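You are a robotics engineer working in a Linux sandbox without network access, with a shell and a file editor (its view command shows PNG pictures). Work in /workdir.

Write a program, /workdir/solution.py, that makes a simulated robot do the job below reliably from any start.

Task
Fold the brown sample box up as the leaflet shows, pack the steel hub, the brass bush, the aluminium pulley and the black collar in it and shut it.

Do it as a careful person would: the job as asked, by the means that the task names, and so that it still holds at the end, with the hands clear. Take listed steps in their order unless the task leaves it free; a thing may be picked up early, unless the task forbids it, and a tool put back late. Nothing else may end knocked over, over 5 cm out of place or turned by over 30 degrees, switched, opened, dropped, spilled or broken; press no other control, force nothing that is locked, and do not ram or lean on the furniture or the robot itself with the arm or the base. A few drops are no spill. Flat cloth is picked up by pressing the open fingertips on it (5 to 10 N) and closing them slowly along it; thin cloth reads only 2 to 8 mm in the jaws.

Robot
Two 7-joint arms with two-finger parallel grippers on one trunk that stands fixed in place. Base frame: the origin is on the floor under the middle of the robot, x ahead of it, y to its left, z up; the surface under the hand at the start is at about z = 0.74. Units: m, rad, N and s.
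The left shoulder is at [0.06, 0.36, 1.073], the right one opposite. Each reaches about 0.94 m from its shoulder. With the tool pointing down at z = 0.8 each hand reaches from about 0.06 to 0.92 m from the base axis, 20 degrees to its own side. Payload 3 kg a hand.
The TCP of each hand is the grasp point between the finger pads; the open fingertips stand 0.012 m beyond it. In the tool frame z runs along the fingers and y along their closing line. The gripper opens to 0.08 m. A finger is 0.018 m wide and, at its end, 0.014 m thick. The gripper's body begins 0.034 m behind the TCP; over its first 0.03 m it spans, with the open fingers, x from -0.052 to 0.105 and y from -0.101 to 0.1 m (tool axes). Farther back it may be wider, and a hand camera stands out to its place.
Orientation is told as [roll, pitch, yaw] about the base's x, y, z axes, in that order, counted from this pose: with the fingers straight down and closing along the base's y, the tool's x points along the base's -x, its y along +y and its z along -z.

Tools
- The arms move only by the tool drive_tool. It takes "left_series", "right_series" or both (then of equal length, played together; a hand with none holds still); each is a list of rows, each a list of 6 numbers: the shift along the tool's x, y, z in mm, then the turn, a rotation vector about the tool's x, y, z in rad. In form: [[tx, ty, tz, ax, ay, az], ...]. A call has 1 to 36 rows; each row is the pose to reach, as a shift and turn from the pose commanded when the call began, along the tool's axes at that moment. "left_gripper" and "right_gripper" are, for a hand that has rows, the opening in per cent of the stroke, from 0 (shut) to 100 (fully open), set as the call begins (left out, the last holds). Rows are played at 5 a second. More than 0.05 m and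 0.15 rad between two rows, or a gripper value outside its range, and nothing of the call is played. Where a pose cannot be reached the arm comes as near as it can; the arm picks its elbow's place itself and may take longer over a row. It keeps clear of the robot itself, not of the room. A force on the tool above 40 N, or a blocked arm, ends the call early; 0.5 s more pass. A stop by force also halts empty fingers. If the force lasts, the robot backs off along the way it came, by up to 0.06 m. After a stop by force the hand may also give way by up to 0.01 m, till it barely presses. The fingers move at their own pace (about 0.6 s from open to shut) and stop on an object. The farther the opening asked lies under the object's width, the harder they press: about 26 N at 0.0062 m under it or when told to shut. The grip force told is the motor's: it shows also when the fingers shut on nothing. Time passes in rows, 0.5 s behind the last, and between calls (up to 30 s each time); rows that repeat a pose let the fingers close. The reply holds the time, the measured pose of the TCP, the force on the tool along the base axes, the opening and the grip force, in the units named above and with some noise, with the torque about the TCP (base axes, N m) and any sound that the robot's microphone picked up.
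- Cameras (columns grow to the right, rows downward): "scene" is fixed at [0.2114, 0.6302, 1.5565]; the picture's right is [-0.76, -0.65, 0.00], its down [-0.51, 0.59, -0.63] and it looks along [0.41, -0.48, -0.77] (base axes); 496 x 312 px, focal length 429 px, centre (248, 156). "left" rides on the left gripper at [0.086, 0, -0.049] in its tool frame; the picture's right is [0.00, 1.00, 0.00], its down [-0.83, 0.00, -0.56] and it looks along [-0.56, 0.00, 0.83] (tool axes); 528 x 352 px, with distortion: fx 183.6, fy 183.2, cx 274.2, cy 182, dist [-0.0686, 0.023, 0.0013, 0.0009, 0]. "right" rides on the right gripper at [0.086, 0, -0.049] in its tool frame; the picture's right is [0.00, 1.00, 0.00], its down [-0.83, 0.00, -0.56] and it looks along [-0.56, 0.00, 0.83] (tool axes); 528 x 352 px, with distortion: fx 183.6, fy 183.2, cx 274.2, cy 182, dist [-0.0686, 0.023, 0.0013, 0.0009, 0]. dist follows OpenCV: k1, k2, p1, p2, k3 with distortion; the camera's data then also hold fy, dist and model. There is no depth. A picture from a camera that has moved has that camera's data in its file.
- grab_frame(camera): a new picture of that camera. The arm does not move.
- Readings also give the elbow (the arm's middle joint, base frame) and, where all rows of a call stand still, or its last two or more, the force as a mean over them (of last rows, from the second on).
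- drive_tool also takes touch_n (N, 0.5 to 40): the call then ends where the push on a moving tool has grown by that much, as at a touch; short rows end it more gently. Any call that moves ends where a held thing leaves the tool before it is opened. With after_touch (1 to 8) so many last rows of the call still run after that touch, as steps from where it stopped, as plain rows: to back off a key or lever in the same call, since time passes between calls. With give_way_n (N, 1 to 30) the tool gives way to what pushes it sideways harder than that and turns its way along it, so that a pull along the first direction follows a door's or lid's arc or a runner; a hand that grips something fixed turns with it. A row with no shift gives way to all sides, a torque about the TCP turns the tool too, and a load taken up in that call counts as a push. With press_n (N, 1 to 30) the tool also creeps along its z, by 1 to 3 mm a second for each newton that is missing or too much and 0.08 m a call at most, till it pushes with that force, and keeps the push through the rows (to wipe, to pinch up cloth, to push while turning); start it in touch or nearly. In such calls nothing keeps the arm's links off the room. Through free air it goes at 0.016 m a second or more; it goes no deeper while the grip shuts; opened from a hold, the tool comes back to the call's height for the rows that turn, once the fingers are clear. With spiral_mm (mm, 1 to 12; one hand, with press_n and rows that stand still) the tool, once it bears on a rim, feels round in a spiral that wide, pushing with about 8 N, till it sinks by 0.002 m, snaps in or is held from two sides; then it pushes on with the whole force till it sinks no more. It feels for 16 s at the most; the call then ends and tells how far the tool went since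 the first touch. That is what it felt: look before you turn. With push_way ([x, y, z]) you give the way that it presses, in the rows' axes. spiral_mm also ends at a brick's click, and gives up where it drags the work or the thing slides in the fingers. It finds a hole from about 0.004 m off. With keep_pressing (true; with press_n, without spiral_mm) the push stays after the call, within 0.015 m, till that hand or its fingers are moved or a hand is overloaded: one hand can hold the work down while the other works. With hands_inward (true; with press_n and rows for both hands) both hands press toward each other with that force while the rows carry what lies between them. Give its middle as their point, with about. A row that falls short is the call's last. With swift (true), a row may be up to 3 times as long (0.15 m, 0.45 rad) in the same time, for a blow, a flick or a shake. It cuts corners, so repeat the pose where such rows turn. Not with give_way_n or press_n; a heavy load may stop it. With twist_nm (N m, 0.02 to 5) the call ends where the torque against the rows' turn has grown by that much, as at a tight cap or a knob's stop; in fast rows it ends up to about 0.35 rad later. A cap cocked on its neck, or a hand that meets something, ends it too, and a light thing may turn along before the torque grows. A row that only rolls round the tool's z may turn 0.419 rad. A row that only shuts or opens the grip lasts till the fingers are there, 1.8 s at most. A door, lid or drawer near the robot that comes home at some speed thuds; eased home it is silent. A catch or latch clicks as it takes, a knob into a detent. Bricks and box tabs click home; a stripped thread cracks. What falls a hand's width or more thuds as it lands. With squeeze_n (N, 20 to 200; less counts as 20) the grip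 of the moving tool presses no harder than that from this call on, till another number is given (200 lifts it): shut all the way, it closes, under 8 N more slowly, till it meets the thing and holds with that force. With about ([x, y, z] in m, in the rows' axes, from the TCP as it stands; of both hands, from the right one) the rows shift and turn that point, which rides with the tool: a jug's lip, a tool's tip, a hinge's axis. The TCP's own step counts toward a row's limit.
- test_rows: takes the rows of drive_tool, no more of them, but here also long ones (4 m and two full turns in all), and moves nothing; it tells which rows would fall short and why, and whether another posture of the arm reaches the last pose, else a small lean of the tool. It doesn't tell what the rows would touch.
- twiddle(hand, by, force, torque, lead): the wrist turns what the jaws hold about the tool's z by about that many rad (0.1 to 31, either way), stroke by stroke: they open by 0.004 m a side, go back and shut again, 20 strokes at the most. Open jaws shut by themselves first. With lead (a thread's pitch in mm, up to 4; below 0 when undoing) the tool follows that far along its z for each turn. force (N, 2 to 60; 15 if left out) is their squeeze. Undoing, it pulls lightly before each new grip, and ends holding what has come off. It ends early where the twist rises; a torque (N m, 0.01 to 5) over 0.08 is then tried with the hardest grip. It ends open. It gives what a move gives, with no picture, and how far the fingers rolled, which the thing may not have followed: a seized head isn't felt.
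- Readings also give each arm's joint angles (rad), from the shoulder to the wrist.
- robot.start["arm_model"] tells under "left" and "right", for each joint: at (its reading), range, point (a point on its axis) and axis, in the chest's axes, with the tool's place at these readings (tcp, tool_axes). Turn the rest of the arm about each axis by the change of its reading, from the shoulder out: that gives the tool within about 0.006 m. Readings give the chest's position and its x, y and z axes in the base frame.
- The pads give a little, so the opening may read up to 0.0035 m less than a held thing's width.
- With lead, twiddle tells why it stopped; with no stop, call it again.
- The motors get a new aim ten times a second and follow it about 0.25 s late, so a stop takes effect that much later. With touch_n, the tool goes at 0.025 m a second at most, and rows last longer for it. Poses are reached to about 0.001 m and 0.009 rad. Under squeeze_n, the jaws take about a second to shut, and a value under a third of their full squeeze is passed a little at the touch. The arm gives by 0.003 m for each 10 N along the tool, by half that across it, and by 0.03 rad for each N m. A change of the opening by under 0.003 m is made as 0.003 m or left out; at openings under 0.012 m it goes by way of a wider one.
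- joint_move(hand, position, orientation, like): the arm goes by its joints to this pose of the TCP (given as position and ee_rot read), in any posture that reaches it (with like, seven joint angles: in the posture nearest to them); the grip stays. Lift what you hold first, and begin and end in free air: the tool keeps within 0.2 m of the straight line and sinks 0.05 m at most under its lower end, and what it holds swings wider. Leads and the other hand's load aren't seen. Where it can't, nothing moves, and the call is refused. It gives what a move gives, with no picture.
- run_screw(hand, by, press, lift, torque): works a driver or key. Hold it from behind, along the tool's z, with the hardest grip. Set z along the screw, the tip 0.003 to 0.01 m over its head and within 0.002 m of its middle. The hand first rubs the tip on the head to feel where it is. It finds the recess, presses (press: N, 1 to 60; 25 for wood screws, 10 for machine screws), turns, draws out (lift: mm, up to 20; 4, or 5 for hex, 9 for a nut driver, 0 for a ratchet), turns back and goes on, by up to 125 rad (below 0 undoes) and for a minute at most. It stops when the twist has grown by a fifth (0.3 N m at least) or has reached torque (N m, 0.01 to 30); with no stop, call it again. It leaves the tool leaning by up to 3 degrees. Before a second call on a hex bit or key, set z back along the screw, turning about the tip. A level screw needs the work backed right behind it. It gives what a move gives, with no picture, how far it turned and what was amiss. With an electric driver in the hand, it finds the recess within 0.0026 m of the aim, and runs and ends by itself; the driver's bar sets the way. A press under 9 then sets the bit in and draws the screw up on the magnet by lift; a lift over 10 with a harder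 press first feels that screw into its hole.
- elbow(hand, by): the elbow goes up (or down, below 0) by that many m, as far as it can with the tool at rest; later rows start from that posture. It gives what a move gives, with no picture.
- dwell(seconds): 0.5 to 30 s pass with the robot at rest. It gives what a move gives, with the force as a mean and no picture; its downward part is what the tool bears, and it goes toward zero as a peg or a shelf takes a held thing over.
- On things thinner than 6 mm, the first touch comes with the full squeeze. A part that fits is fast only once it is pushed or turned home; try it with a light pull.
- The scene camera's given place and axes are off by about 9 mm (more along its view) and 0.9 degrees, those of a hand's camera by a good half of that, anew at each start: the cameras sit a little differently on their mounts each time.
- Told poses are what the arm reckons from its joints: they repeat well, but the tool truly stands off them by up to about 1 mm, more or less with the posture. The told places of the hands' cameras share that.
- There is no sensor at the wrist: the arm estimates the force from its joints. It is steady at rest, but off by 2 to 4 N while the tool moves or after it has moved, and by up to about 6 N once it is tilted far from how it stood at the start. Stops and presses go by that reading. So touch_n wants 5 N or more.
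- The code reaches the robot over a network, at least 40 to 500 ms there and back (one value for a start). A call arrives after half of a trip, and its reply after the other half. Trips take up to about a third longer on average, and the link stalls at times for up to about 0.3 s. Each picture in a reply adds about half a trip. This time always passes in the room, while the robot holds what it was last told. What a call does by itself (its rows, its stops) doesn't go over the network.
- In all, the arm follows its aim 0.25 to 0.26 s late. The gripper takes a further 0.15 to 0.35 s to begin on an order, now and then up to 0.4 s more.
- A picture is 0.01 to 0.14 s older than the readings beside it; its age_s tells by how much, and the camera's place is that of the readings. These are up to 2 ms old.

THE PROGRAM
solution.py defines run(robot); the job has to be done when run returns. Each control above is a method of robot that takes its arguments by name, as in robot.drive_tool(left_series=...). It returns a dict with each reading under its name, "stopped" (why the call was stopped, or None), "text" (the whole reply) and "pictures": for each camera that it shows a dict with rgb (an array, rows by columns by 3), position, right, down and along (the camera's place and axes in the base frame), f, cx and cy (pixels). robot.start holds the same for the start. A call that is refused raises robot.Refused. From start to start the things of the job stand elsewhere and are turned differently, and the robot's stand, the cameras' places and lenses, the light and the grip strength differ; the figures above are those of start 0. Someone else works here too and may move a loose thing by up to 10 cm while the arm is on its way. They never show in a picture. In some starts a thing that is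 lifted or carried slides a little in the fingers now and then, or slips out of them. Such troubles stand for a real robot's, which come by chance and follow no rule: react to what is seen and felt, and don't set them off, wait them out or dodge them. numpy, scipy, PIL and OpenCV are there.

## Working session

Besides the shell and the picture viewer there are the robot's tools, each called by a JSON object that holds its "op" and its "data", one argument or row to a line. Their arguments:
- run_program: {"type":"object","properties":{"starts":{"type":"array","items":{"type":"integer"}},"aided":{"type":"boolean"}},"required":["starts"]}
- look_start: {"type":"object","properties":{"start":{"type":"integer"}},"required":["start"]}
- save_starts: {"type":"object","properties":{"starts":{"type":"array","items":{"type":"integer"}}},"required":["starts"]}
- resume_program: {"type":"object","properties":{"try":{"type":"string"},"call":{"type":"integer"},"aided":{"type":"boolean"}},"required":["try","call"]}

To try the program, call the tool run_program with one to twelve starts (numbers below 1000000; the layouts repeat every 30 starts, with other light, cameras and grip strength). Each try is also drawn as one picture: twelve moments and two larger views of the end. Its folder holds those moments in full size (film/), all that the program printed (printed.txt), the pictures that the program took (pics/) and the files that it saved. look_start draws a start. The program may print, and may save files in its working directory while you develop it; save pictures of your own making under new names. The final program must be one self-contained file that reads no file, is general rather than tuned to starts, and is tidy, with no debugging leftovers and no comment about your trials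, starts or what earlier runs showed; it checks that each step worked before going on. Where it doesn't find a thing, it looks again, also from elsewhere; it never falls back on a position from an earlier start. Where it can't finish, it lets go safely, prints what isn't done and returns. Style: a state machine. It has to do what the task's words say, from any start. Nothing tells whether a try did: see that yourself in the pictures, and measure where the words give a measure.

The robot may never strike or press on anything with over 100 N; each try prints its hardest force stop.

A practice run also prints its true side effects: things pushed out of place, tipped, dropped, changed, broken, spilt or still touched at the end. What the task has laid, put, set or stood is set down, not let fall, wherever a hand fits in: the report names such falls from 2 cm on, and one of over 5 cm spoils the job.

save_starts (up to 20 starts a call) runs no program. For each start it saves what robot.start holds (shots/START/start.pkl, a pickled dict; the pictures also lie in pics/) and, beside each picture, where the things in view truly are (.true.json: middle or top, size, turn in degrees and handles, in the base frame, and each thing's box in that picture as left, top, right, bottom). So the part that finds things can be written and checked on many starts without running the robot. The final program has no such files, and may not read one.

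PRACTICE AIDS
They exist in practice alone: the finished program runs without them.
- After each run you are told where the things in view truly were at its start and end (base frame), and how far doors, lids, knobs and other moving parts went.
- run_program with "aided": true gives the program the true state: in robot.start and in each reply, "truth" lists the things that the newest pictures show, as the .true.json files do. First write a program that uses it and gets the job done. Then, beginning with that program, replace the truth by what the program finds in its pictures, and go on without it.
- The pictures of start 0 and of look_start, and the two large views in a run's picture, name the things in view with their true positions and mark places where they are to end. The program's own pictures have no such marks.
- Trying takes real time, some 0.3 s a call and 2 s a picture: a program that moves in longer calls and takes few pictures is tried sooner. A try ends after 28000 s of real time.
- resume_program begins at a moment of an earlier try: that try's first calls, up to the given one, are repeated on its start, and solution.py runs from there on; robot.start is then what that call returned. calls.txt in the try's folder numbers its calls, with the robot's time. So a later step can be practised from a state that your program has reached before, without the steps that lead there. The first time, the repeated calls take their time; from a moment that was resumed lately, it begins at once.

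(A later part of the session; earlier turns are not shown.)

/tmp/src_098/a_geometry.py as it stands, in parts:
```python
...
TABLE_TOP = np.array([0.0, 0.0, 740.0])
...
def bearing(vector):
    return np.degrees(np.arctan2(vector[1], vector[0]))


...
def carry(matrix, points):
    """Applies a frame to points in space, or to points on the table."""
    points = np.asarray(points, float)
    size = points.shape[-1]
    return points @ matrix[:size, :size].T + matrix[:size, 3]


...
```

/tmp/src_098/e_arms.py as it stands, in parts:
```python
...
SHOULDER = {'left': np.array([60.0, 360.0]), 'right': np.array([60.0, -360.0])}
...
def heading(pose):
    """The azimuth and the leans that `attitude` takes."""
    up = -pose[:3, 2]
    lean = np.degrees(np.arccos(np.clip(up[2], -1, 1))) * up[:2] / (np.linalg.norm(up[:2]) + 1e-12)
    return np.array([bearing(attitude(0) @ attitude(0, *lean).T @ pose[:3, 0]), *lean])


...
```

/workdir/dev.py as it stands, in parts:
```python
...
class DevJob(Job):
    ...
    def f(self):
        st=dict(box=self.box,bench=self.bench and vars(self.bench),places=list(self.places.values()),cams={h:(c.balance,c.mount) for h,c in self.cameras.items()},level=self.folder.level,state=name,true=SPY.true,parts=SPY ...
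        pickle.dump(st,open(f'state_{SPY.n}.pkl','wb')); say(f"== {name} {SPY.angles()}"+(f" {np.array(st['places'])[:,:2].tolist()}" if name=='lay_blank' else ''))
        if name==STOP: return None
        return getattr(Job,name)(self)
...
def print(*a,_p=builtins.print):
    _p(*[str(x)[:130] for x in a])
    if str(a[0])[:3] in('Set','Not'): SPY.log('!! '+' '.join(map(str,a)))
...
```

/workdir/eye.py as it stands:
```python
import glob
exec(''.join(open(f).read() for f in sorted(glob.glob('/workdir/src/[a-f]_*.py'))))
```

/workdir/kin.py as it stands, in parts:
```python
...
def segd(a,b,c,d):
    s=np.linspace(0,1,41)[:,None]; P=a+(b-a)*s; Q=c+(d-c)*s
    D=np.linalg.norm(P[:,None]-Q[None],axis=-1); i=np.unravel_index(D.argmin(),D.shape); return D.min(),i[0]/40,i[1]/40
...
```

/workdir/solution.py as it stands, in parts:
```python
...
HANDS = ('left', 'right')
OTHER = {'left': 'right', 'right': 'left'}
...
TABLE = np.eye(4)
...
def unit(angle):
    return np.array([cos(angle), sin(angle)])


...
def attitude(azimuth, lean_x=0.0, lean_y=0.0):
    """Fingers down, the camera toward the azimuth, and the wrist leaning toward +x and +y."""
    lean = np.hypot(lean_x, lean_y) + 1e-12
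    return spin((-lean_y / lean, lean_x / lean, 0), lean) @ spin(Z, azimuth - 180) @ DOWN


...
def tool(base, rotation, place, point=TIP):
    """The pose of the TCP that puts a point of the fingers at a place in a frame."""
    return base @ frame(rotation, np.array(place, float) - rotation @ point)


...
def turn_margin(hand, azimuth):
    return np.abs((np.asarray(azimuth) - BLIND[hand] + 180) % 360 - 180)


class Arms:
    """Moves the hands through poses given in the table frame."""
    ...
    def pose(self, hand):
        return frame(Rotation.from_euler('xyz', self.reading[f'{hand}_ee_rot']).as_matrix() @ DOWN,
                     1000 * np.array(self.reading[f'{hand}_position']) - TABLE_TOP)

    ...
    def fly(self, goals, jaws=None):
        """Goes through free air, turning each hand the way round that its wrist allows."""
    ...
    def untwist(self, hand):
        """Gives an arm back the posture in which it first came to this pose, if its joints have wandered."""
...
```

View /workdir/shots/5/pics/000_scene.png

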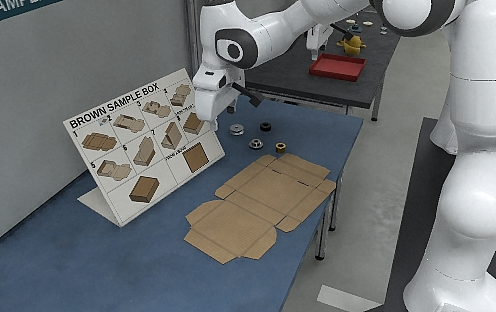

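```bash
cd /workdir && sed -n '154,176p;280,297p' runs/099_start5/trace.txt | cut -c1-260; python3 - <<'E'
import json,cv2,numpy as np
print({tuple(x['size']) for s in range(30) for c in ('scene','left','right') for x in (lambda t:t if isinstance(t,list) else t.get('things',t))(json.load(open(f'shots/{s}/pics/000_{c}.true.json'))) if 'leaf' in x['name']})
ims=[cv2.imread(f'runs/099_start5/film/{n}.png') for n in ('08_377s','09_466s','10_646s','11_700s')]
print(ims[0].shape)
cv2.imwrite('v/t.png',cv2.resize(np.vstack([np.hstack(ims[:2]),np.hstack(ims[2:])]),None,fx=.8,fy=.8,interpolation=cv2.INTER_AREA))
E
```

```text
# [149] == fold_sides 
150 t273 views_from:1305/fly:670 L(0.3,260.6,170.2)F(-2,-1,1)w80 R(1.5,-118.7,169.7)F(-1,1,1)w80 |  
# [152] look err(0.3,0.7,0.1) fit0.88 Ls0-1 Rs0-1
153 t278 fold_panel:981/fly:670 L(-160.7,0.4,100.4)F(-0,0,1)w80 R(41.3,-20.7,103.0)F(-0,1,0)w80 |  
154 t279 fold_panel:981/fly:670 L(-160.1,0.9,50.1)F(-1,-2,1)w80 R(41.5,-20.6,53.3)F(0,0,-0)w80 |  
155 t280 hold_down:914/fly:670 R(41.4,-20.2,34.2)F(0,0,0)w56 |  
156 t282 hold_down:915/press:720 R(41.4,-20.3,11.6)F(0,-0,2)w56 |  
157 t285 hold_down:915/press:722 R(41.6,-20.5,6.4)F(-0,0,3)w56 |  
158 t287 hold_down:915/press:728 R(41.7,-20.6,6.2)F(-3,-3,15)w56 |  
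159 t288 hold_down:915/press:728 R(41.7,-20.6,6.1)F(-4,-4,19)w56 |  
160 t289 hold_down:915/press:728 R(41.8,-20.6,6.1)F(-4,-4,21)w56 |  
161 t291 feel_edge:938/fly:670 L(-156.2,-0.7,40.6)F(-0,-1,-1)w32 |  e arm can: row 1 (row 1: the arm would meet the other arm; short by 0.011 m and 0.052 rad) [ 0.5  0.3  0.2  2.6 -0.2  0.3  0.5] [ 0.4  0.7  0.3  2.2  0.5  0.1 -1.1]
162 t291 feel_edge:938/fly:670 L(-156.1,-0.7,40.6)F(-1,-1,-1)w32 |  e arm can: row 1 (row 1: the arm would meet the other arm; short by 0.012 m and 0.052 rad) [ 0.5  0.3  0.2  2.6 -0.2  0.3  0.5] [ 0.4  0.7  0.3  2.2  0.5  0.1 -1.1]
163 t292 feel_edge:938/fly:670 L(-156.3,-0.4,40.6)F(-1,-1,-1)w32 |  e arm can: row 1 (row 1: the arm would meet the other arm; short by 0.012 m and 0.052 rad) [ 0.5  0.3  0.2  2.6 -0.2  0.3  0.5] [ 0.4  0.7  0.3  2.2  0.5  0.1 -1.1]
164 t293 feel_edge:938/fly:670 L(-156.3,-0.4,40.6)F(-1,-1,-1)w32 |  e arm can: row 1 (row 1: the arm would meet the other arm; short by 0.012 m and 0.052 rad) [ 0.5  0.3  0.2  2.6 -0.2  0.3  0.5] [ 0.4  0.7  0.3  2.2  0.5  0.1 -1.1]
!! Setback while folding the sides up: the left hand could not get to its place
165 t295 run:1270/withdraw:1288 L(-156.6,-0.6,40.8)F(-0,-1,-1)w48 |  
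166 t296 run:1270/withdraw:1289 L(-156.1,0.3,48.9)F(-1,-1,-1)w48 |  the arm can: row 2 (row 2: the arm would meet the other arm; short by 0.007 m and 0.0 rad) [ 0.5  0.3  0.2  2.6 -0.2  0.3  0.5] [ 0.4  0.7  0.3  2.2  0.5  0.1 -1.1]
167 t299 run:1270/withdraw:1288 R(41.6,-20.7,6.4)F(-1,1,1)w64 |  
168 t301 run:1270/withdraw:1289 R(41.7,-42.4,63.2)F(1,-0,-1)w64 |  
169 t303 run:1270/withdraw:1290 L(-186.0,63.8,109.1)F(0,-1,-0)w48 R(71.1,-106.0,123.2)F(0,1,-1)w64 |  
# [169] == fold_sides 
170 t307 views_from:1305/fly:670 L(0.0,261.1,170.2)F(0,-1,-2)w80 R(0.9,-119.2,170.3)F(-0,-0,-0)w80 |  
277 t612 views_from:1305/fly:670 L(-2.4,260.0,170.6)F(-0,-2,-0)w80 el70j-0.4,0.7 R(0.1,-119.3,169.4)F(-2,1,-2)w80 | B-1 
# [279] look err(0.6,0.5,0.5) fit0.65 Lf84+1 Rf84-2
280 t614 views_from:1305/fly:670 L(-2.4,259.9,170.4)F(-0,-2,-0)w80 el71j-0.4,0.7 R(1.2,-119.5,169.3)F(-2,1,-2)w80 |  
# [282] look err(0.3,0.3,0.5) fit0.69 Lb-11-2 Rb-8-2
283 t619 turn_ears:1045/fly:670 L(126.6,114.1,90.0)F(-0,-1,1)w0 el86j0.0,0.8 R(0.7,-114.7,99.5)F(1,-0,-2)w80 | B-0 
284 t620 hold_down:914/fly:670 R(0.6,-114.4,29.8)F(1,-0,-1)w80 |  
285 t622 hold_down:915/press:720 R(0.6,-114.5,8.0)F(1,-0,0)w80 |  
286 t625 hold_down:915/press:722 R(1.0,-114.7,3.4)F(-0,-2,5)w80 |  
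287 t626 hold_down:915/press:728 R(1.0,-114.6,3.3)F(-2,-4,13)w80 |  
288 t627 hold_down:915/press:728 R(1.0,-114.6,3.3)F(-2,-5,16)w80 |  
289 t628 turn_ears:1049/fly:670 L(126.2,114.2,69.8)F(-1,-1,-0)w0 el86j0.0,0.7 |  
290 t632 fold_ears:1542/turn_ears:1050 L(104.6,114.4,11.7)F(1,-1,-1)w0 | Rb-6 
291 t638 fold_ears:1542/turn_ears:1051 L(86.8,90.5,12.6)F(1,-2,0)w0 | Rs89 Lf90 Rb89  STOP stopped in row 29 (right hand): the force on the tool passed its limit at 54 N (the readings are from after th
!! Setback while turning the ears in: stopped in row 29 (right hand): the force on the tool passed its limit at 54 N (the readings are from after the stop); the commanded pose is now the measured one
292 t640 run:1270/withdraw:1288 R(14.7,-99.8,3.6)F(0,0,-1)w80 | Rb88 
293 t642 run:1270/withdraw:1289 R(14.9,-99.7,73.0)F(-1,1,-0)w80 | Rs88 Lf84 
294 t644 run:1270/withdraw:1289 L(85.7,93.0,82.4)F(-0,-1,-1)w0 | Ls84 Rs86 Rb59 
295 t646 run:1270/withdraw:1290 L(63.7,159.1,141.6)F(-1,-2,-0)w0 R(38.6,-165.5,133.4)F(-0,1,-2)w80 |  
{(0.42, 0.193, 0.265)}
(400, 640, 3)
```

View /workdir/v/t.png

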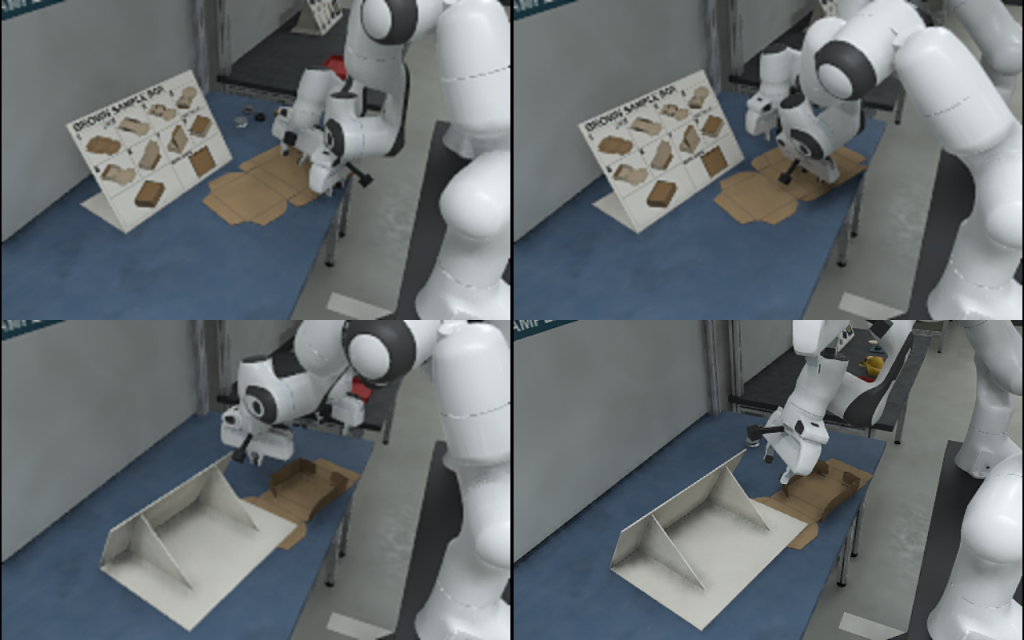

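```bash
cd /workdir && cat > /tmp/p2.py <<'E'
import pickle,time
def run(robot):
    A=Arms(robot); rng=np.random.default_rng(int(abs(robot.start['left_position'][0]*1e5+robot.start['pictures']['scene']['position'][0]*1e6))); out=[]
    home={h:tool(TABLE,attitude(180),p) for h,p in {'left': (410, 260, 250), 'right': (410, -200, 250)}.items()}
    for it in range(45):
        try:
            A.fly(home); [A.untwist(h) for h in HANDS]
            h=HANDS[it%2]; m=OTHER[h]; sg=1 if m=='left' else -1
            p=np.array([rng.uniform(420,680),rng.uniform(-140,140)]); th0=rng.uniform(20,165); th0=th0 if m=='left' else th0-180
            az=th0+180+rng.choice([0,0,90,-90]); lean=rng.choice([0,14,19])
            if turn_margin(h,az)<25: az=th0+180
            if turn_margin(h,az)<25 or turn_margin(m,th0)<30: continue
            H=tool(TABLE,attitude(az,*lean*unit(az)),(*p,40))
            q=p+330*unit(th0); q[0]=np.clip(q[0],330,640)
            A.fly({m:tool(TABLE,attitude(th0),(q[0],sg*max(sg*q[1],sg*p[1]+260),130))}); A.fly({h:H})
        except Setback as e: continue
        for k in range(8):
            th=th0+rng.uniform(-25,25); ln=rng.choice([0,0,20]); z=40+rng.choice([0,30,60])
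            ds=np.linspace(300,90,36) 
            P=np.array([tool(TABLE,attitude(th,*ln*unit(th)),(*(p+d*unit(th)),z)) for d in ds])
            sh=np.linalg.inv(A.aim[m])@P
            try: t=robot.test_rows(**{m+'_series':np.hstack([sh[:,:3,3],Rotation.from_matrix(sh[:,:3,:3]).as_rotvec()]).tolist()})['text']
            except robot.Refused as e: continue
            out.append(dict(h=h,H=A.pose(h),q=A.reading[h+'_joint angles'],qm=A.reading[m+'_joint angles'],P=P,t=t))
    pickle.dump(out,open('arm.pkl','wb')); print(len(out))
E
cat src/[a-e]_*.py /tmp/p2.py > solution.py; python3 -c "exec(open('solution.py').read())"
```

```text
(no output)
```

{"op": "run_program", "data": {
  "starts": [12,42,28],
  "aided": true
}}

```text
start 12: the program ran to its end; ended at 676 s after 513 calls; force stops 0; side effects: none; picture: runs/100_start12/film.png
truly, at the start (base frame, m): brown sample box middle [0.564, 0.275, 0.741], turned 16.0 degrees; steel hub middle [0.447, -0.002, 0.75], turned 34.0 degrees; brown sample box inside top [0.564, 0.276, 0.743], turned 16.0 degrees; brass bush middle [0.623, -0.124, 0.75], turned -63.0 degrees; aluminium pulley middle [0.554, 0.001, 0.75], turned -21.0 degrees; black collar middle [0.766, -0.066, 0.748], turned 54.0 degrees; brown sample box front wall middle [0.593, 0.178, 0.741], turned to -0.0 degrees (shut 90.0, open 0.0); brown sample box wall top middle [0.6, 0.152, 0.741], turned to -0.0 degrees (shut 90.0, open 0.0); brown sample box right side middle [0.67, 0.306, 0.741], turned to 0.0 degrees (shut 90.0, open 0.0); brown sample box left side middle [0.458, 0.244, 0.741], turned to 0.0 degrees (shut 90.0, open 0.0); brown sample box inner wall middle [0.608, 0.126, 0.741], turned to 0.0 degrees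 (shut 90.0, open 0.0); brown sample box back wall middle [0.536, 0.371, 0.741], turned to -0.0 degrees (shut 90.0, open 0.0); brown sample box right front ear middle [0.699, 0.208, 0.741], turned to -0.0 degrees (shut 90.0, open 0.0); brown sample box left front ear middle [0.487, 0.145, 0.741], turned to -0.0 degrees (shut 90.0, open 0.0); brown sample box right back ear middle [0.642, 0.402, 0.741], turned to 0.0 degrees (shut 90.0, open 0.0); brown sample box left back ear middle [0.43, 0.34, 0.741], turned to 0.0 degrees (shut 90.0, open 0.0)
truly, at the end (base frame, m): brown sample box middle [0.564, 0.275, 0.741], turned 16.0 degrees; steel hub middle [0.447, -0.002, 0.75], turned 34.0 degrees; brown sample box inside top [0.564, 0.276, 0.743], turned 16.0 degrees; brass bush middle [0.623, -0.124, 0.75], turned -63.0 degrees; aluminium pulley middle [0.554, 0.001, 0.75], turned -21.0 degrees; black collar middle [0.766, -0.066, 0.748], turned 54.0 degrees; brown sample box inner wall middle [0.608, 0.126, 0.741], turned to 0.0 degrees (shut 90.0, open 0.0); brown sample box wall top middle [0.6, 0.152, 0.741], turned to -0.0 degrees (shut 90.0, open 0.0); brown sample box front wall middle [0.593, 0.178, 0.741], turned to -0.0 degrees (shut 90.0, open 0.0); brown sample box right front ear middle [0.699, 0.208, 0.741], turned to -0.0 degrees (shut 90.0, open 0.0); brown sample box left front ear middle [0.487, 0.145, 0.741], turned to -0.0 degrees (shut 90.0, open 0.0); brown sample box right side middle [0.67, 0.306, 0.741], turned to 0.0 degrees (shut 90.0, open 0.0); brown sample box left side middle [0.458, 0.244, 0.741], turned to 0.0 degrees (shut 90.0, open 0.0); brown sample box back wall middle [0.536, 0.371, 0.741], turned to -0.0 degrees (shut 90.0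, open 0.0); brown sample box right back ear middle [0.642, 0.402, 0.741], turned to 0.0 degrees (shut 90.0, open 0.0); brown sample box left back ear middle [0.43, 0.34, 0.741], turned to 0.0 degrees (shut 90.0, open 0.0)
truly, parts that move: brown sample box front wall turns from 90 (shut) to 0 (open) degrees: -0 at the start, -0 to -0 on the way, -0 at the end; brown sample box wall top turns from 90 (shut) to 0 (open) degrees: -0 at the start, -0 to -0 on the way, -0 at the end; brown sample box right side turns from 90 (shut) to 0 (open) degrees: 0 at the start, 0 to 0 on the way, 0 at the end; brown sample box left side turns from 90 (shut) to 0 (open) degrees: 0 at the start, 0 to 0 on the way, 0 at the end; brown sample box inner wall turns from 90 (shut) to 0 (open) degrees: 0 at the start, 0 to 0 on the way, 0 at the end; brown sample box back wall turns from 90 (shut) to 0 (open) degrees: -0 at the start, -0 to -0 on the way, -0 at the end; brown sample box right front ear turns from 90 (shut) to 0 (open) degrees: -0 at the start, -0 to -0 on the way, -0 at the end; brown sample box left front ear turns from 90 (shut) to 0 (open) degrees: -0 at the start, -0 to -0 on the way, -0 at the end
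360

start 42: the program ran to its end; ended at 636 s after 512 calls; force stops 0; side effects: none; picture: runs/100_start42/film.png
truly, at the start (base frame, m): brown sample box middle [0.564, 0.275, 0.741], turned 16.0 degrees; steel hub middle [0.447, -0.002, 0.75], turned 34.0 degrees; brown sample box inside top [0.564, 0.276, 0.743], turned 16.0 degrees; brass bush middle [0.623, -0.124, 0.75], turned -63.0 degrees; aluminium pulley middle [0.554, 0.001, 0.75], turned -21.0 degrees; black collar middle [0.766, -0.066, 0.748], turned 54.0 degrees; brown sample box left side middle [0.458, 0.244, 0.741], turned to 0.0 degrees (shut 90.0, open 0.0); brown sample box back wall middle [0.536, 0.371, 0.741], turned to -0.0 degrees (shut 90.0, open 0.0); brown sample box left back ear middle [0.43, 0.34, 0.741], turned to 0.0 degrees (shut 90.0, open 0.0); brown sample box front wall middle [0.593, 0.178, 0.741], turned to -0.0 degrees (shut 90.0, open 0.0); brown sample box left front ear middle [0.487, 0.145, 0.741], turned to -0.0 degrees (shut 90.0, open 0.0); brown sample box wall top middle [0.6, 0.152, 0.741], turned to -0.0 degrees (shut 90.0, open 0.0); brown sample box right side middle [0.67, 0.306, 0.741], turned to 0.0 degrees (shut 90.0, open 0.0); brown sample box right back ear middle [0.642, 0.402, 0.741], turned to 0.0 degrees (shut 90.0, open 0.0); brown sample box inner wall middle [0.608, 0.126, 0.741], turned to 0.0 degrees (shut 90.0, open 0.0); brown sample box lid middle [0.509, 0.463, 0.741], turned to 0.0 degrees (shut 90.0, open 0.0)
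truly, at the end (base frame, m): brown sample box middle [0.564, 0.275, 0.741], turned 16.0 degrees; steel hub middle [0.447, -0.002, 0.75], turned 34.0 degrees; brown sample box inside top [0.564, 0.276, 0.743], turned 16.0 degrees; brass bush middle [0.623, -0.124, 0.75], turned -63.0 degrees; aluminium pulley middle [0.554, 0.001, 0.75], turned -21.0 degrees; black collar middle [0.766, -0.066, 0.748], turned 54.0 degrees; brown sample box inner wall middle [0.608, 0.126, 0.741], turned to 0.0 degrees (shut 90.0, open 0.0); brown sample box wall top middle [0.6, 0.152, 0.741], turned to -0.0 degrees (shut 90.0, open 0.0); brown sample box front wall middle [0.593, 0.178, 0.741], turned to -0.0 degrees (shut 90.0, open 0.0); brown sample box left front ear middle [0.487, 0.145, 0.741], turned to -0.0 degrees (shut 90.0, open 0.0); brown sample box right front ear middle [0.699, 0.208, 0.741], turned to -0.0 degrees (shut 90.0, open 0.0); brown sample box left side middle [0.458, 0.244, 0.741], turned to 0.0 degrees (shut 90.0, open 0.0); brown sample box right side middle [0.67, 0.306, 0.741], turned to 0.0 degrees (shut 90.0, open 0.0)
truly, parts that move: brown sample box left side turns from 90 (shut) to 0 (open) degrees: 0 at the start, 0 to 0 on the way, 0 at the end; brown sample box back wall turns from 90 (shut) to 0 (open) degrees: -0 at the start, -0 to -0 on the way, -0 at the end; brown sample box left back ear turns from 90 (shut) to 0 (open) degrees: 0 at the start, 0 to 0 on the way, 0 at the end; brown sample box front wall turns from 90 (shut) to 0 (open) degrees: -0 at the start, -0 to -0 on the way, -0 at the end; brown sample box left front ear turns from 90 (shut) to 0 (open) degrees: -0 at the start, -0 to -0 on the way, -0 at the end; brown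 sample box wall top turns from 90 (shut) to 0 (open) degrees: -0 at the start, -0 to -0 on the way, -0 at the end; brown sample box right side turns from 90 (shut) to 0 (open) degrees: 0 at the start, 0 to 0 on the way, 0 at the end; brown sample box right back ear turns from 90 (shut) to 0 (open) degrees: 0 at the start, 0 to 0 on the way, 0 at the end
360

start 28: the program ran to its end; ended at 703 s after 503 calls; force stops 0; side effects: none; picture: runs/100_start28/film.png
truly, at the start (base frame, m): brown sample box middle [0.593, 0.115, 0.741], turned -2.0 degrees; steel hub middle [0.613, -0.122, 0.75], turned -104.0 degrees; brown sample box inside top [0.593, 0.117, 0.743], turned -2.0 degrees; brass bush middle [0.52, -0.248, 0.75], turned -130.0 degrees; aluminium pulley middle [0.437, -0.173, 0.75], turned -59.0 degrees; black collar middle [0.441, -0.29, 0.748], turned 149.0 degrees; brown sample box back wall middle [0.597, 0.216, 0.741], turned to -0.0 degrees (shut 90.0, open 0.0); brown sample box lid middle [0.602, 0.311, 0.741], turned to 0.0 degrees (shut 90.0, open 0.0); leaflet middle [0.836, 0.197, 0.873], turned -90.0 degrees; brown sample box right back ear middle [0.708, 0.21, 0.741], turned to 0.0 degrees (shut 90.0, open 0.0); brown sample box left back ear middle [0.487, 0.22, 0.741], turned to 0.0 degrees (shut 90.0, open 0.0); brown sample box right lid wing middle [0.702, 0.31, 0.741], turned to 0.0 degrees (shut 90.0, open 0.0); brown sample box left lid wing middle [0.502, 0.318, 0.741], turned to 0.0 degrees (shut 90.0, open 0.0); brown sample box right side middle [0.704, 0.11, 0.741], turned to 0.0 degrees (shut 90.0, open 0.0); brown sample box left side middle [0.482, 0.12, 0.741], turned to 0.0 degrees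 (shut 90.0, open 0.0); brown sample box lid flap middle [0.606, 0.402, 0.741], turned to 0.0 degrees (shut 90.0, open 0.0)
truly, at the end (base frame, m): brown sample box middle [0.593, 0.115, 0.741], turned -2.0 degrees; steel hub middle [0.613, -0.122, 0.75], turned -104.0 degrees; brown sample box inside top [0.593, 0.117, 0.743], turned -2.0 degrees; brass bush middle [0.52, -0.248, 0.75], turned -130.0 degrees; aluminium pulley middle [0.437, -0.173, 0.75], turned -59.0 degrees; black collar middle [0.441, -0.29, 0.748], turned 149.0 degrees; brown sample box front wall middle [0.589, 0.014, 0.741], turned to -0.0 degrees (shut 90.0, open 0.0); brown sample box wall top middle [0.587, -0.013, 0.741], turned to -0.0 degrees (shut 90.0, open 0.0); brown sample box left front ear middle [0.478, 0.017, 0.741], turned to -0.0 degrees (shut 90.0, open 0.0); brown sample box inner wall middle [0.586, -0.04, 0.741], turned to 0.0 degrees (shut 90.0, open 0.0); brown sample box left side middle [0.482, 0.12, 0.741], turned to 0.0 degrees (shut 90.0, open 0.0); brown sample box right front ear middle [0.699, 0.008, 0.741], turned to -0.0 degrees (shut 90.0, open 0.0); brown sample box right side middle [0.704, 0.11, 0.741], turned to 0.0 degrees (shut 90.0, open 0.0); brown sample box back wall middle [0.597, 0.216, 0.741], turned to -0.0 degrees (shut 90.0, open 0.0); brown sample box left back ear middle [0.487, 0.22, 0.741], turned to 0.0 degrees (shut 90.0, open 0.0); brown sample box right back ear middle [0.708, 0.21, 0.741], turned to 0.0 degrees (shut 90.0, open 0.0)
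truly, parts that move: brown sample box back wall turns from 90 (shut) to 0 (open) degrees: -0 at the start, -0 to -0 on the way, -0 at the end; brown sample box lid turns from 90 (shut) to 0 (open) degrees: 0 at the start, 0 to 0 on the way, 0 at the end; brown sample box right back ear turns from 90 (shut) to 0 (open) degrees: 0 at the start, 0 to 0 on the way, 0 at the end; brown sample box left back ear turns from 90 (shut) to 0 (open) degrees: 0 at the start, 0 to 0 on the way, 0 at the end; brown sample box right lid wing turns from 90 (shut) to 0 (open) degrees: 0 at the start, 0 to 0 on the way, 0 at the end; brown sample box left lid wing turns from 90 (shut) to 0 (open) degrees: 0 at the start, 0 to 0 on the way, 0 at the end; brown sample box right side turns from 90 (shut) to 0 (open) degrees: 0 at the start, 0 to 0 on the way, 0 at the end; brown sample box left side turns from 90 (shut) to 0 (open) degrees: 0 at the start, 0 to 0 on the way, 0 at the end
360
```

```bash
cd /workdir && cat > v/arm.py <<'E'
import sys; sys.path.insert(0,'/workdir')
from eye import *
import pickle,kin,collections
D=[d for r in ('12','42','28') for d in pickle.load(open(f'/workdir/runs/100_start{r}/arm.pkl','rb'))]
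S=[];C=collections.Counter()
for d in D:
    q=re.search(r'\(row (\d+): (.*?); short by ([\d.]+) m and ([\d.]+)',d['t'])
    C[q and (q[2],int(q[1])==1)]+=1
    if q and 'other arm' in q[2] and int(q[1])>1: S.append((d,d['P'][int(q[1])-1],float(q[3])))
print(C); print(D[0]['t'][:500])
def chain(h,P):
    W=carry(P,(0,0,-210)); s=np.array([*SHOULDER[h],333.]); z=P[:3,2]
    u=s-W; u[2]=0; u=u-z*(u@z); u/=np.linalg.norm(u); Cc=W+88*u
    L=np.linalg.norm(Cc-s); a,b=326.6,392.8; L=min(L,719); t=(a*a-b*b+L*L)/(2*L); e=(Cc-s)/L; n=Z-e*(e@Z); n/=np.linalg.norm(n)
    return dict(T=P[:3,3],W=W,C=Cc,E=s+t*e+np.sqrt(max(a*a-t*t,0))*n,R=P[:3,:3])
def sd(a,b,c,d): return kin.segd(a,b,c,d)[0]
if __name__=='__main__':
  F=[]
  for d,P,sh in S:
    h=d['h']; A=chain(h,d['H']); B=chain(OTHER[h],P)
    seg=lambda c:dict(hand=(c['T']-60*c['R'][:,2],c['W']),wr=(c['W'],c['C']),fore=(c['C'],c['E']))
    F.append({(i,j):sd(*seg(A)[i],*seg(B)[j]) for i in ('hand','wr','fore') for j in ('hand','wr','fore')})
  for k in F[0]: print(k,np.percentile([f[k] for f in F],[0,2,10,25,50,75,90]).round())
  m=np.array([min(f.values()) for f in F]); print(np.percentile(m,[0,2,10,25,50,75,90,95,98,100]).round())
  # 2D metric
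  def m2(d,P):
    h=d['h']; o=[]
    for hh,Q in ((h,d['H']),(OTHER[h],P)):
        W=carry(Q,(0,0,-210))[:2]; u=SHOULDER[hh]-W; u/=np.linalg.norm(u); o.append(np.array([W+t*u for t in (0,44,88,130)]))
    return np.linalg.norm(o[0][:,None]-o[1],axis=-1).min()
  m=np.array([m2(d,P) for d,P,_ in S]); print(np.percentile(m,[0,2,10,25,50,75,90,95,98,100]).round())
E
python3 v/arm.py
```

```text
Counter({None: 436, ('the arm would meet the other arm', False): 420, ('the arm is stretched', True): 152, ('joint 4 at its end (1 is at the shoulder)', True): 46, ("the arm would meet the robot's body", True): 19, ('the arm would meet the other arm', True): 4, ("the arm would meet the robot's body", False): 1, ('joint 2, 4 at its end (1 is at the shoulder)', True): 1, ('joint 7 at its end (1 is at the shoulder)', True): 1})
right hand would fall short: row 36 (row 36: the arm would meet the other arm; short by 0.005 m and 0.0 rad; no clear posture reaches the last pose from here; it does with the tool turned by [0.105, -0.244, 0.0] rad about the base axes)
('hand', 'hand') [ 83.  88.  90.  90. 133. 165. 181.]
('hand', 'wr') [ 80.  89.  92. 108. 149. 195. 215.]
('hand', 'fore') [ 84. 103. 124. 157. 231. 272. 294.]
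('wr', 'hand') [ 87.  89.  90.  93. 146. 164. 186.]
('wr', 'wr') [ 80.  89.  92. 108. 146. 168. 199.]
('wr', 'fore') [ 84. 103. 124. 157. 222. 249. 275.]
('fore', 'hand') [118. 128. 139. 150. 165. 182. 225.]
('fore', 'wr') [120. 130. 144. 155. 167. 187. 214.]
('fore', 'fore') [156. 166. 176. 190. 224. 246. 276.]
[ 80.  87.  90.  90. 129. 152. 165. 175. 186. 217.]
[ 69.  83.  90.  91. 138. 162. 191. 207. 226. 279.]
```

```bash
cd /workdir && cat > v/arm2.py <<'E'
from arm import *
import matplotlib
E
python3 - <<'E'
import sys; sys.path.insert(0,'/workdir/v')
from arm import *
im=np.full((520,1500,3),255,np.uint8)
for d in D:
    q=re.search(r'\(row (\d+): (.*?); short by ([\d.]+) m and ([\d.]+)',d['t'])
    if q and ('other arm' not in q[2] or int(q[1])==1): continue
    P=d['P'][int(q[1])-1 if q else -1]; h=d['h']; m=OTHER[h]
    W={h:carry(d['H'],(0,0,-150))[:2],m:carry(P,(0,0,-150))[:2]}
    v=W['left']-W['right']; mid=(W['left']+W['right'])/2
    # axes: along/perp to the direction to the farther hand's shoulder
    far='left' if v[0]>0 else 'right'; u=SHOULDER[far]-W[far]; w=W[OTHER[far]]-W[far]
    a=abs((bearing(w)-bearing(u)+180)%360-180); r=np.linalg.norm(v); reach=np.linalg.norm(u)
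    k=0 if h==far else 1
    col=(0,160,0) if not q else (0,0,255) if reach>680 else (255,0,0)
    cv2.circle(im,(int(20+750*k+4*a),int(510-1.7*r)),3,col,-1)
for r in (100,150,200,250): cv2.line(im,(0,int(510-1.7*r)),(1500,int(510-1.7*r)),(200,200,200)); cv2.putText(im,str(r),(0,int(510-1.7*r)),0,.4,(0,0,0))
for k in (0,1):
  for a in range(0,180,30): cv2.putText(im,str(a),(20+750*k+4*a,515),0,.4,(0,0,0))
cv2.imwrite('/workdir/v/t.png',im[:,:1400])
E
```

```text
Counter({None: 436, ('the arm would meet the other arm', False): 420, ('the arm is stretched', True): 152, ('joint 4 at its end (1 is at the shoulder)', True): 46, ("the arm would meet the robot's body", True): 19, ('the arm would meet the other arm', True): 4, ("the arm would meet the robot's body", False): 1, ('joint 2, 4 at its end (1 is at the shoulder)', True): 1, ('joint 7 at its end (1 is at the shoulder)', True): 1})
right hand would fall short: row 36 (row 36: the arm would meet the other arm; short by 0.005 m and 0.0 rad; no clear posture reaches the last pose from here; it does with the tool turned by [0.105, -0.244, 0.0] rad about the base axes)
```

View /workdir/v/t.png

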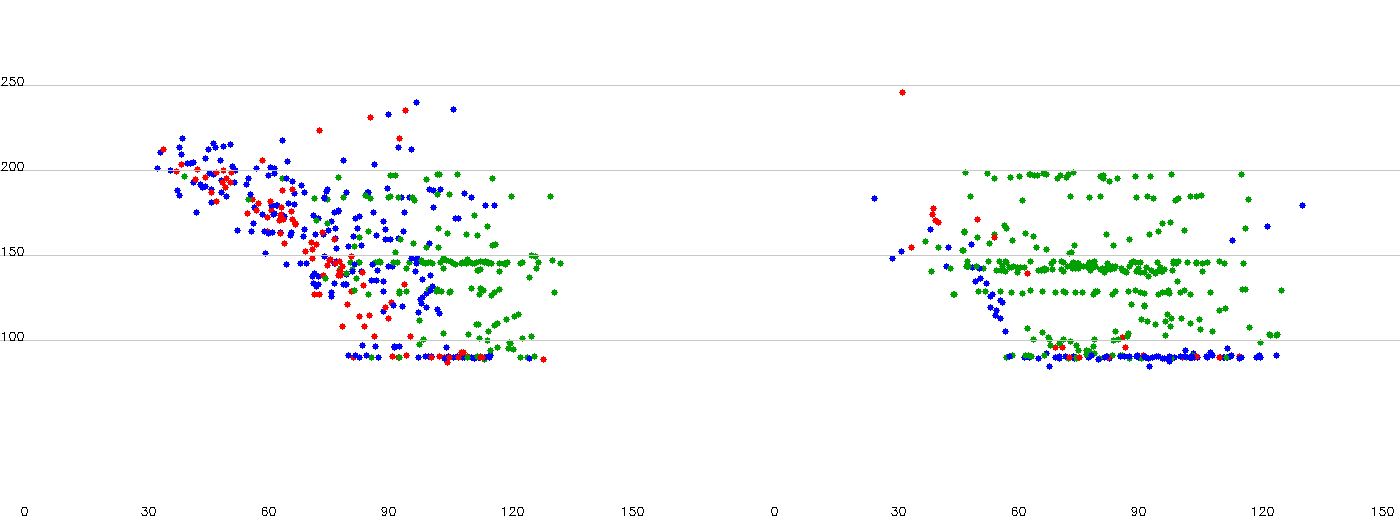

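```bash
cd /workdir && python3 - <<'E'
import sys; sys.path.insert(0,'/workdir/v')
from arm import *
np.set_printoptions(precision=0,suppress=True,linewidth=200)
for h,q in (('left',[0.5,0.3,0.2,2.6,-0.2,0.3,0.5]),('right',[0.4,0.7,0.3,2.2,0.5,0.1,-1.1])):
    p,a,t,R=kin.fk(h,q); print(h,(p[[3,4,6]]*1000-TABLE_TOP).tolist().__repr__()[:0],p[[3,4,6]]*1000-TABLE_TOP,t*1000-TABLE_TOP)
# fit spheres: holder real chain, mover point on its axis
rows=[]
for d,P,sh in S:
    h=d['h']; p,a,t,R=kin.fk(h,d['q']); p=p*1000-TABLE_TOP
    inv=np.linalg.inv(d['H']); 
    rel=carry(inv@P,(0,0,-100)); dist=np.linalg.norm(P[:2,3]-d['H'][:2,3])
    C=p[4]; ax=np.array([carry(P,(0,0,-z)) for z in range(40,300,10)]); 
    dC=np.linalg.norm(ax-C,axis=1); 
    rows.append((dist,dC.min(),40+10*dC.argmin(),sd(C,p[3],ax[0],ax[-1]),*rel,bearing(rel),*carry(np.linalg.inv(P),C)))
rows=np.array(rows); r=rows[rows[:,0]>112]
print(len(r),np.percentile(r[:,1],[0,5,25,50,75,90,95,100]),np.percentile(r[:,3],[0,5,25,50,75,90,95,100]))
print(r[r[:,3]>165][:25])
E
```

```text
Counter({None: 436, ('the arm would meet the other arm', False): 420, ('the arm is stretched', True): 152, ('joint 4 at its end (1 is at the shoulder)', True): 46, ("the arm would meet the robot's body", True): 19, ('the arm would meet the other arm', True): 4, ("the arm would meet the robot's body", False): 1, ('joint 2, 4 at its end (1 is at the shoulder)', True): 1, ('joint 7 at its end (1 is at the shoulder)', True): 1})
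right hand would fall short: row 36 (row 36: the arm would meet the other arm; short by 0.005 m and 0.0 rad; no clear posture reaches the last pose from here; it does with the tool turned by [0.105, -0.244, 0.0] rad about the base axes)
left  [[202. 264. 611.]
 [323. 137. 259.]
 [374.  72. 149.]] [371.  75.  49.]
right  [[ 294. -235.  524.]
 [ 399.  -75.  181.]
 [ 487.  -33.   82.]] [487.  -4. -13.]
236 [124. 155. 165. 170. 180. 222. 240. 311.] [124. 151. 163. 170. 180. 222. 240. 311.]
[[ 167.  166.  190.  166.   -8. -163. -136.  -93. -166.  -12. -194.]
 [ 174.  170.  160.  170.  -46. -173. -155. -105. -170.  -12. -164.]
 [ 148.  172.  100.  172.   39. -179. -153.  -78. -153.   79. -102.]
 [ 192.  172.  210.  172.   41. -188.  -99.  -78. -153.   79. -207.]
 [ 120.  184.  120.  184.  -38.  120. -157.  108. -122. -138. -119.]
 [ 173.  191.  120.  191.   11.  165. -169.   86. -137. -133. -119.]
 [ 168.  170.  180.  170.   49. -161. -131.  -73. -147.   85. -177.]
 [ 174.  170.  180.  170.   60. -163. -131.  -70. -148.   83. -177.]
 [ 186.  175.  120.  175.  -28. -185. -159.  -98. -127.  120. -122.]
 [ 143.  204.  110.  204.  -58. -175. -114. -108. -157.  130. -105.]
 [ 210.  174.  120.  174.    4. -205. -167.  -89. -134.  110. -122.]
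 [ 136.  174.  120.  174.  -21. -170. -123.  -97. -126.  120. -117.]
 [ 172.  171.   80.  171.    7. -200. -161.  -88. -131.  109.  -83.]
 [ 115.  169.  150.  169.  -68. -109. -118. -122. -104.  133. -152.]
 [ 149.  213.   70.  213.  -87. -176. -137. -116. -167.  133.  -70.]
 [ 151.  186.  120.  186.  -75. -146. -147. -117. -131.  132. -122.]
 [ 168.  188.  120.  188.   -4. -165. -164.  -92. -134.  133. -120.]
 [ 185.  175.  150.  175.   42. -169. -145.  -76. -125.  123. -150.]
 [ 118.  189.  180.  189.   -8.  112. -136.   94. -181.  -55. -179.]
 [ 157.  238.  210.  238.  -98.  141.  -74.  125. -238.    3. -209.]
 [ 132.  213.  150.  213.  -84.  128. -142.  123. -213.  -14. -149.]
 [ 127.  208.  150.  208.  -88.  121. -140.  126. -207.  -10. -149.]
 [ 136.  180.   80.  180.  -39. -170. -149. -103. -128.  127.  -84.]
 [ 162.  170.  180.  170.  -23. -161.  -98.  -98. -115.  126. -182.]
 [ 127.  185.  120.  185.  -82. -118. -145. -125. -127.  134. -122.]]
```

```bash
cd /workdir && cat > v/arm3.py <<'E'
import sys; sys.path.insert(0,'/workdir/v')
import io,contextlib
with contextlib.redirect_stdout(io.StringIO()): from arm import *
np.set_printoptions(precision=0,suppress=True,linewidth=200)
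AM={r:pickle.load(open(f'/workdir/shots/{r}/start.pkl','rb'))['arm_model'] for r in (12,28)}
def pts(a,b,n=9): return a+(b-a)*np.linspace(0,1,n)[:,None]
def hand(P,p): return [(carry(P,pts(np.array([0,-p[0],-p[1]]),np.array([0,p[0],-p[1]]))),p[2]),(carry(P,pts(np.array([0,0,-p[3]]),np.array([0,0,-p[4]]))),p[5])]
def gap(H,C,E,P,p):
    W=carry(H,(0,0,-210)); A=hand(H,p)+[(pts(W,C,4),p[6]),(pts(C,E,14),p[7])]; B=hand(P,p)
    return np.array([[np.linalg.norm(a[:,None]-b,axis=-1).min()-ra-rb for b,rb in B] for a,ra in A])
if __name__=='__main__':
    X_=[]
    for d,P,sh in S:
        h=d['h']; p,a,t,R=kin.fk(h,d['q']); p=p*1000-TABLE_TOP
        c=chain(h,d['H']); X_.append((d['H'],p[4],p[3],P,sh,np.linalg.norm(t*1000-TABLE_TOP-d['H'][:3,3]),np.linalg.norm(c['C']-p[4]),P[0,3]<d['H'][0,3]+60))
    print('fk err',np.percentile([x[5] for x in X_],[50,90,100]),'C err',np.percentile([x[6] for x in X_],[50,90,100]))
    X_=[x for x in X_ if x[7]]
    f=lambda p:[gap(*x[:4],p).min()+1000*x[4] for x in X_]
    r=least_squares(f,[60,70,45,120,210,60,80,80],loss='soft_l1',f_scale=5,diff_step=0.02,max_nfev=25); print(len(X_),r.x,np.percentile(r.fun,[0,5,25,50,75,95,100]))
    print(collections.Counter(np.unravel_index(gap(*x[:4],r.x).argmin(),(4,2)) for x in X_))
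E
python3 v/arm3.py | sed 's/np.int64//g'
```

```text
fk err [1. 1. 1.] C err [18. 36. 86.]
383 [   0.  -35.   49. -610.  205.  -31.   51.  201.] [-67. -23.  -5.  -0.   6.  17. 100.]
Counter({((3), (1)): 171, ((3), (0)): 135, ((0), (0)): 77})
```

```bash
cd /workdir && python3 - <<'E' | sed 's/np.int64//g'
import sys; sys.path.insert(0,'/workdir/v')
from arm3 import *
X_=[]
for d,P,sh in S:
    h=d['h']; p,a,t,R=kin.fk(h,d['q']); p=p*1000-TABLE_TOP
    if np.linalg.norm(P[:2,3]-d['H'][:2,3])>100: X_.append((d['H'],p[4],p[3],P,sh,p,h,d))
# generic: mover hand capsule (y) vs holder points
def g(x,p):
    H,C,E,P=x[:4]; W=carry(H,(0,0,-210))
    B=[(carry(P,pts(np.array([0,-p[0],-p[1]]),np.array([0,p[0],-p[1]]))),0),(carry(P,pts(np.array([0,0,-110]),np.array([0,0,-p[2]]))),p[3])]
    A=[(pts(W,C,4),p[4]),(pts(C,E,14),p[5]),(carry(H,pts(np.array([0,0,-110]),np.array([0,0,-p[2]]))),p[6]+p[3]),(carry(H,pts(np.array([0,-p[0],-p[1]]),np.array([0,p[0],-p[1]]))),p[6])]
    return np.array([[np.linalg.norm(a[:,None]-b,axis=-1).min()-ra-rb for b,rb in B] for a,ra in A])
r=least_squares(lambda p:[g(x,p).min()+1000*x[4] for x in X_],[60,70,200,20,130,130,95],bounds=([0,30,120,-20,60,60,50],[110,120,280,70,200,200,150]),loss='soft_l1',f_scale=5,diff_step=0.02,max_nfev=30)
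print(len(X_),r.x,np.percentile(r.fun,[0,5,25,50,75,95,100])); print(collections.Counter(np.unravel_index(g(x,r.x).argmin(),(4,2)) for x in X_))
for x,e in zip(X_,r.fun):
    if e>35: print(x[6][0],round(e),x[0][:3,3],heading(x[0]),x[3][:3,3],heading(x[3]),np.round(x[7]['q'],1)*10)
E
```

```text
269 [ 66.  75. 182.  28.  99. 147.  82.] [-46. -21.  -7.   1.   4.  36.  97.]
Counter({((1), (1)): 172, ((3), (1)): 31, ((2), (1)): 30, ((1), (0)): 19, ((3), (0)): 17})
l 37 [443.  87.  51.] [125.  -8.  11.] [350. -30. 111.] [-130.  -13.  -15.] [ 4.  4.  3. 26.  2. -1. -6.]
l 63 [426. 107.  52.] [73.  5. 18.] [379. -24.  51.] [-110.   -7.  -19.] [  4.   3.   2.  25.   9.   3. -22.]
r 78 [508. -26.  51.] [-53.   9. -11.] [437. 100.  51.] [120. -10.  17.] [  4.   5.   2.  21.   3.   5. -19.]
l 77 [ 475. -109.   52.] [-45.  13. -13.] [ 372. -305.  112.] [-117.   -0.   -0.] [  4.   9.   6.  16.  -5.  12. -28.]
r 75 [564.  12.  51.] [129. -12.  15.] [771. 109.  52.] [26. -0. -0.] [ 6.  7.  1. 19. -6.  7. 21.]
r 62 [636.  76.  52.] [-38.  -0.   0.] [500. 182.  81.] [142. -16.  12.] [  4.   9.   3.  14.  -3.   8. -17.]
r 89 [580.  92.  51.] [-40.  11.  -9.] [458. 244.  52.] [129.  -0.  -0.] [  3.   9.   5.  16.  -2.   8. -17.]
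r 66 [580.  92.  51.] [-40.  11.  -9.] [513. 207.  81.] [120. -10.  17.] [  3.   9.   5.  16.  -2.   8. -17.]
r 94 [580.  92.  51.] [-40.  11.  -9.] [484. 268.  52.] [118.  -0.  -0.] [  3.   9.   5.  16.  -2.   8. -17.]
r 41 [574.  36.  52.] [-73.  -0.   0.] [485. 139.  81.] [131. -13.  15.] [ 3.  8.  4. 18. -4.  7. -9.]
r 40 [574.  36.  52.] [-73.  -0.   0.] [486. 139.  81.] [131. -13.  15.] [ 3.  8.  4. 18. -4.  7. -9.]
r 41 [626. -55.  51.] [124. -11.  16.] [748.  69. 112.] [46. -0. -0.] [ 4.  7.  2. 18. -7.  7. 20.]
r 43 [534.  25.  52.] [-152.    0.   -0.] [701.  75. 112.] [16. -0. -0.] [ 5.  6.  2. 20. -2.  6.  3.]
l 97 [467. -79.  52.] [80.  3. 14.] [ 371. -255.   82.] [-119.   -0.   -0.] [  6.   6.   2.  21.   3.   3. -12.]
```

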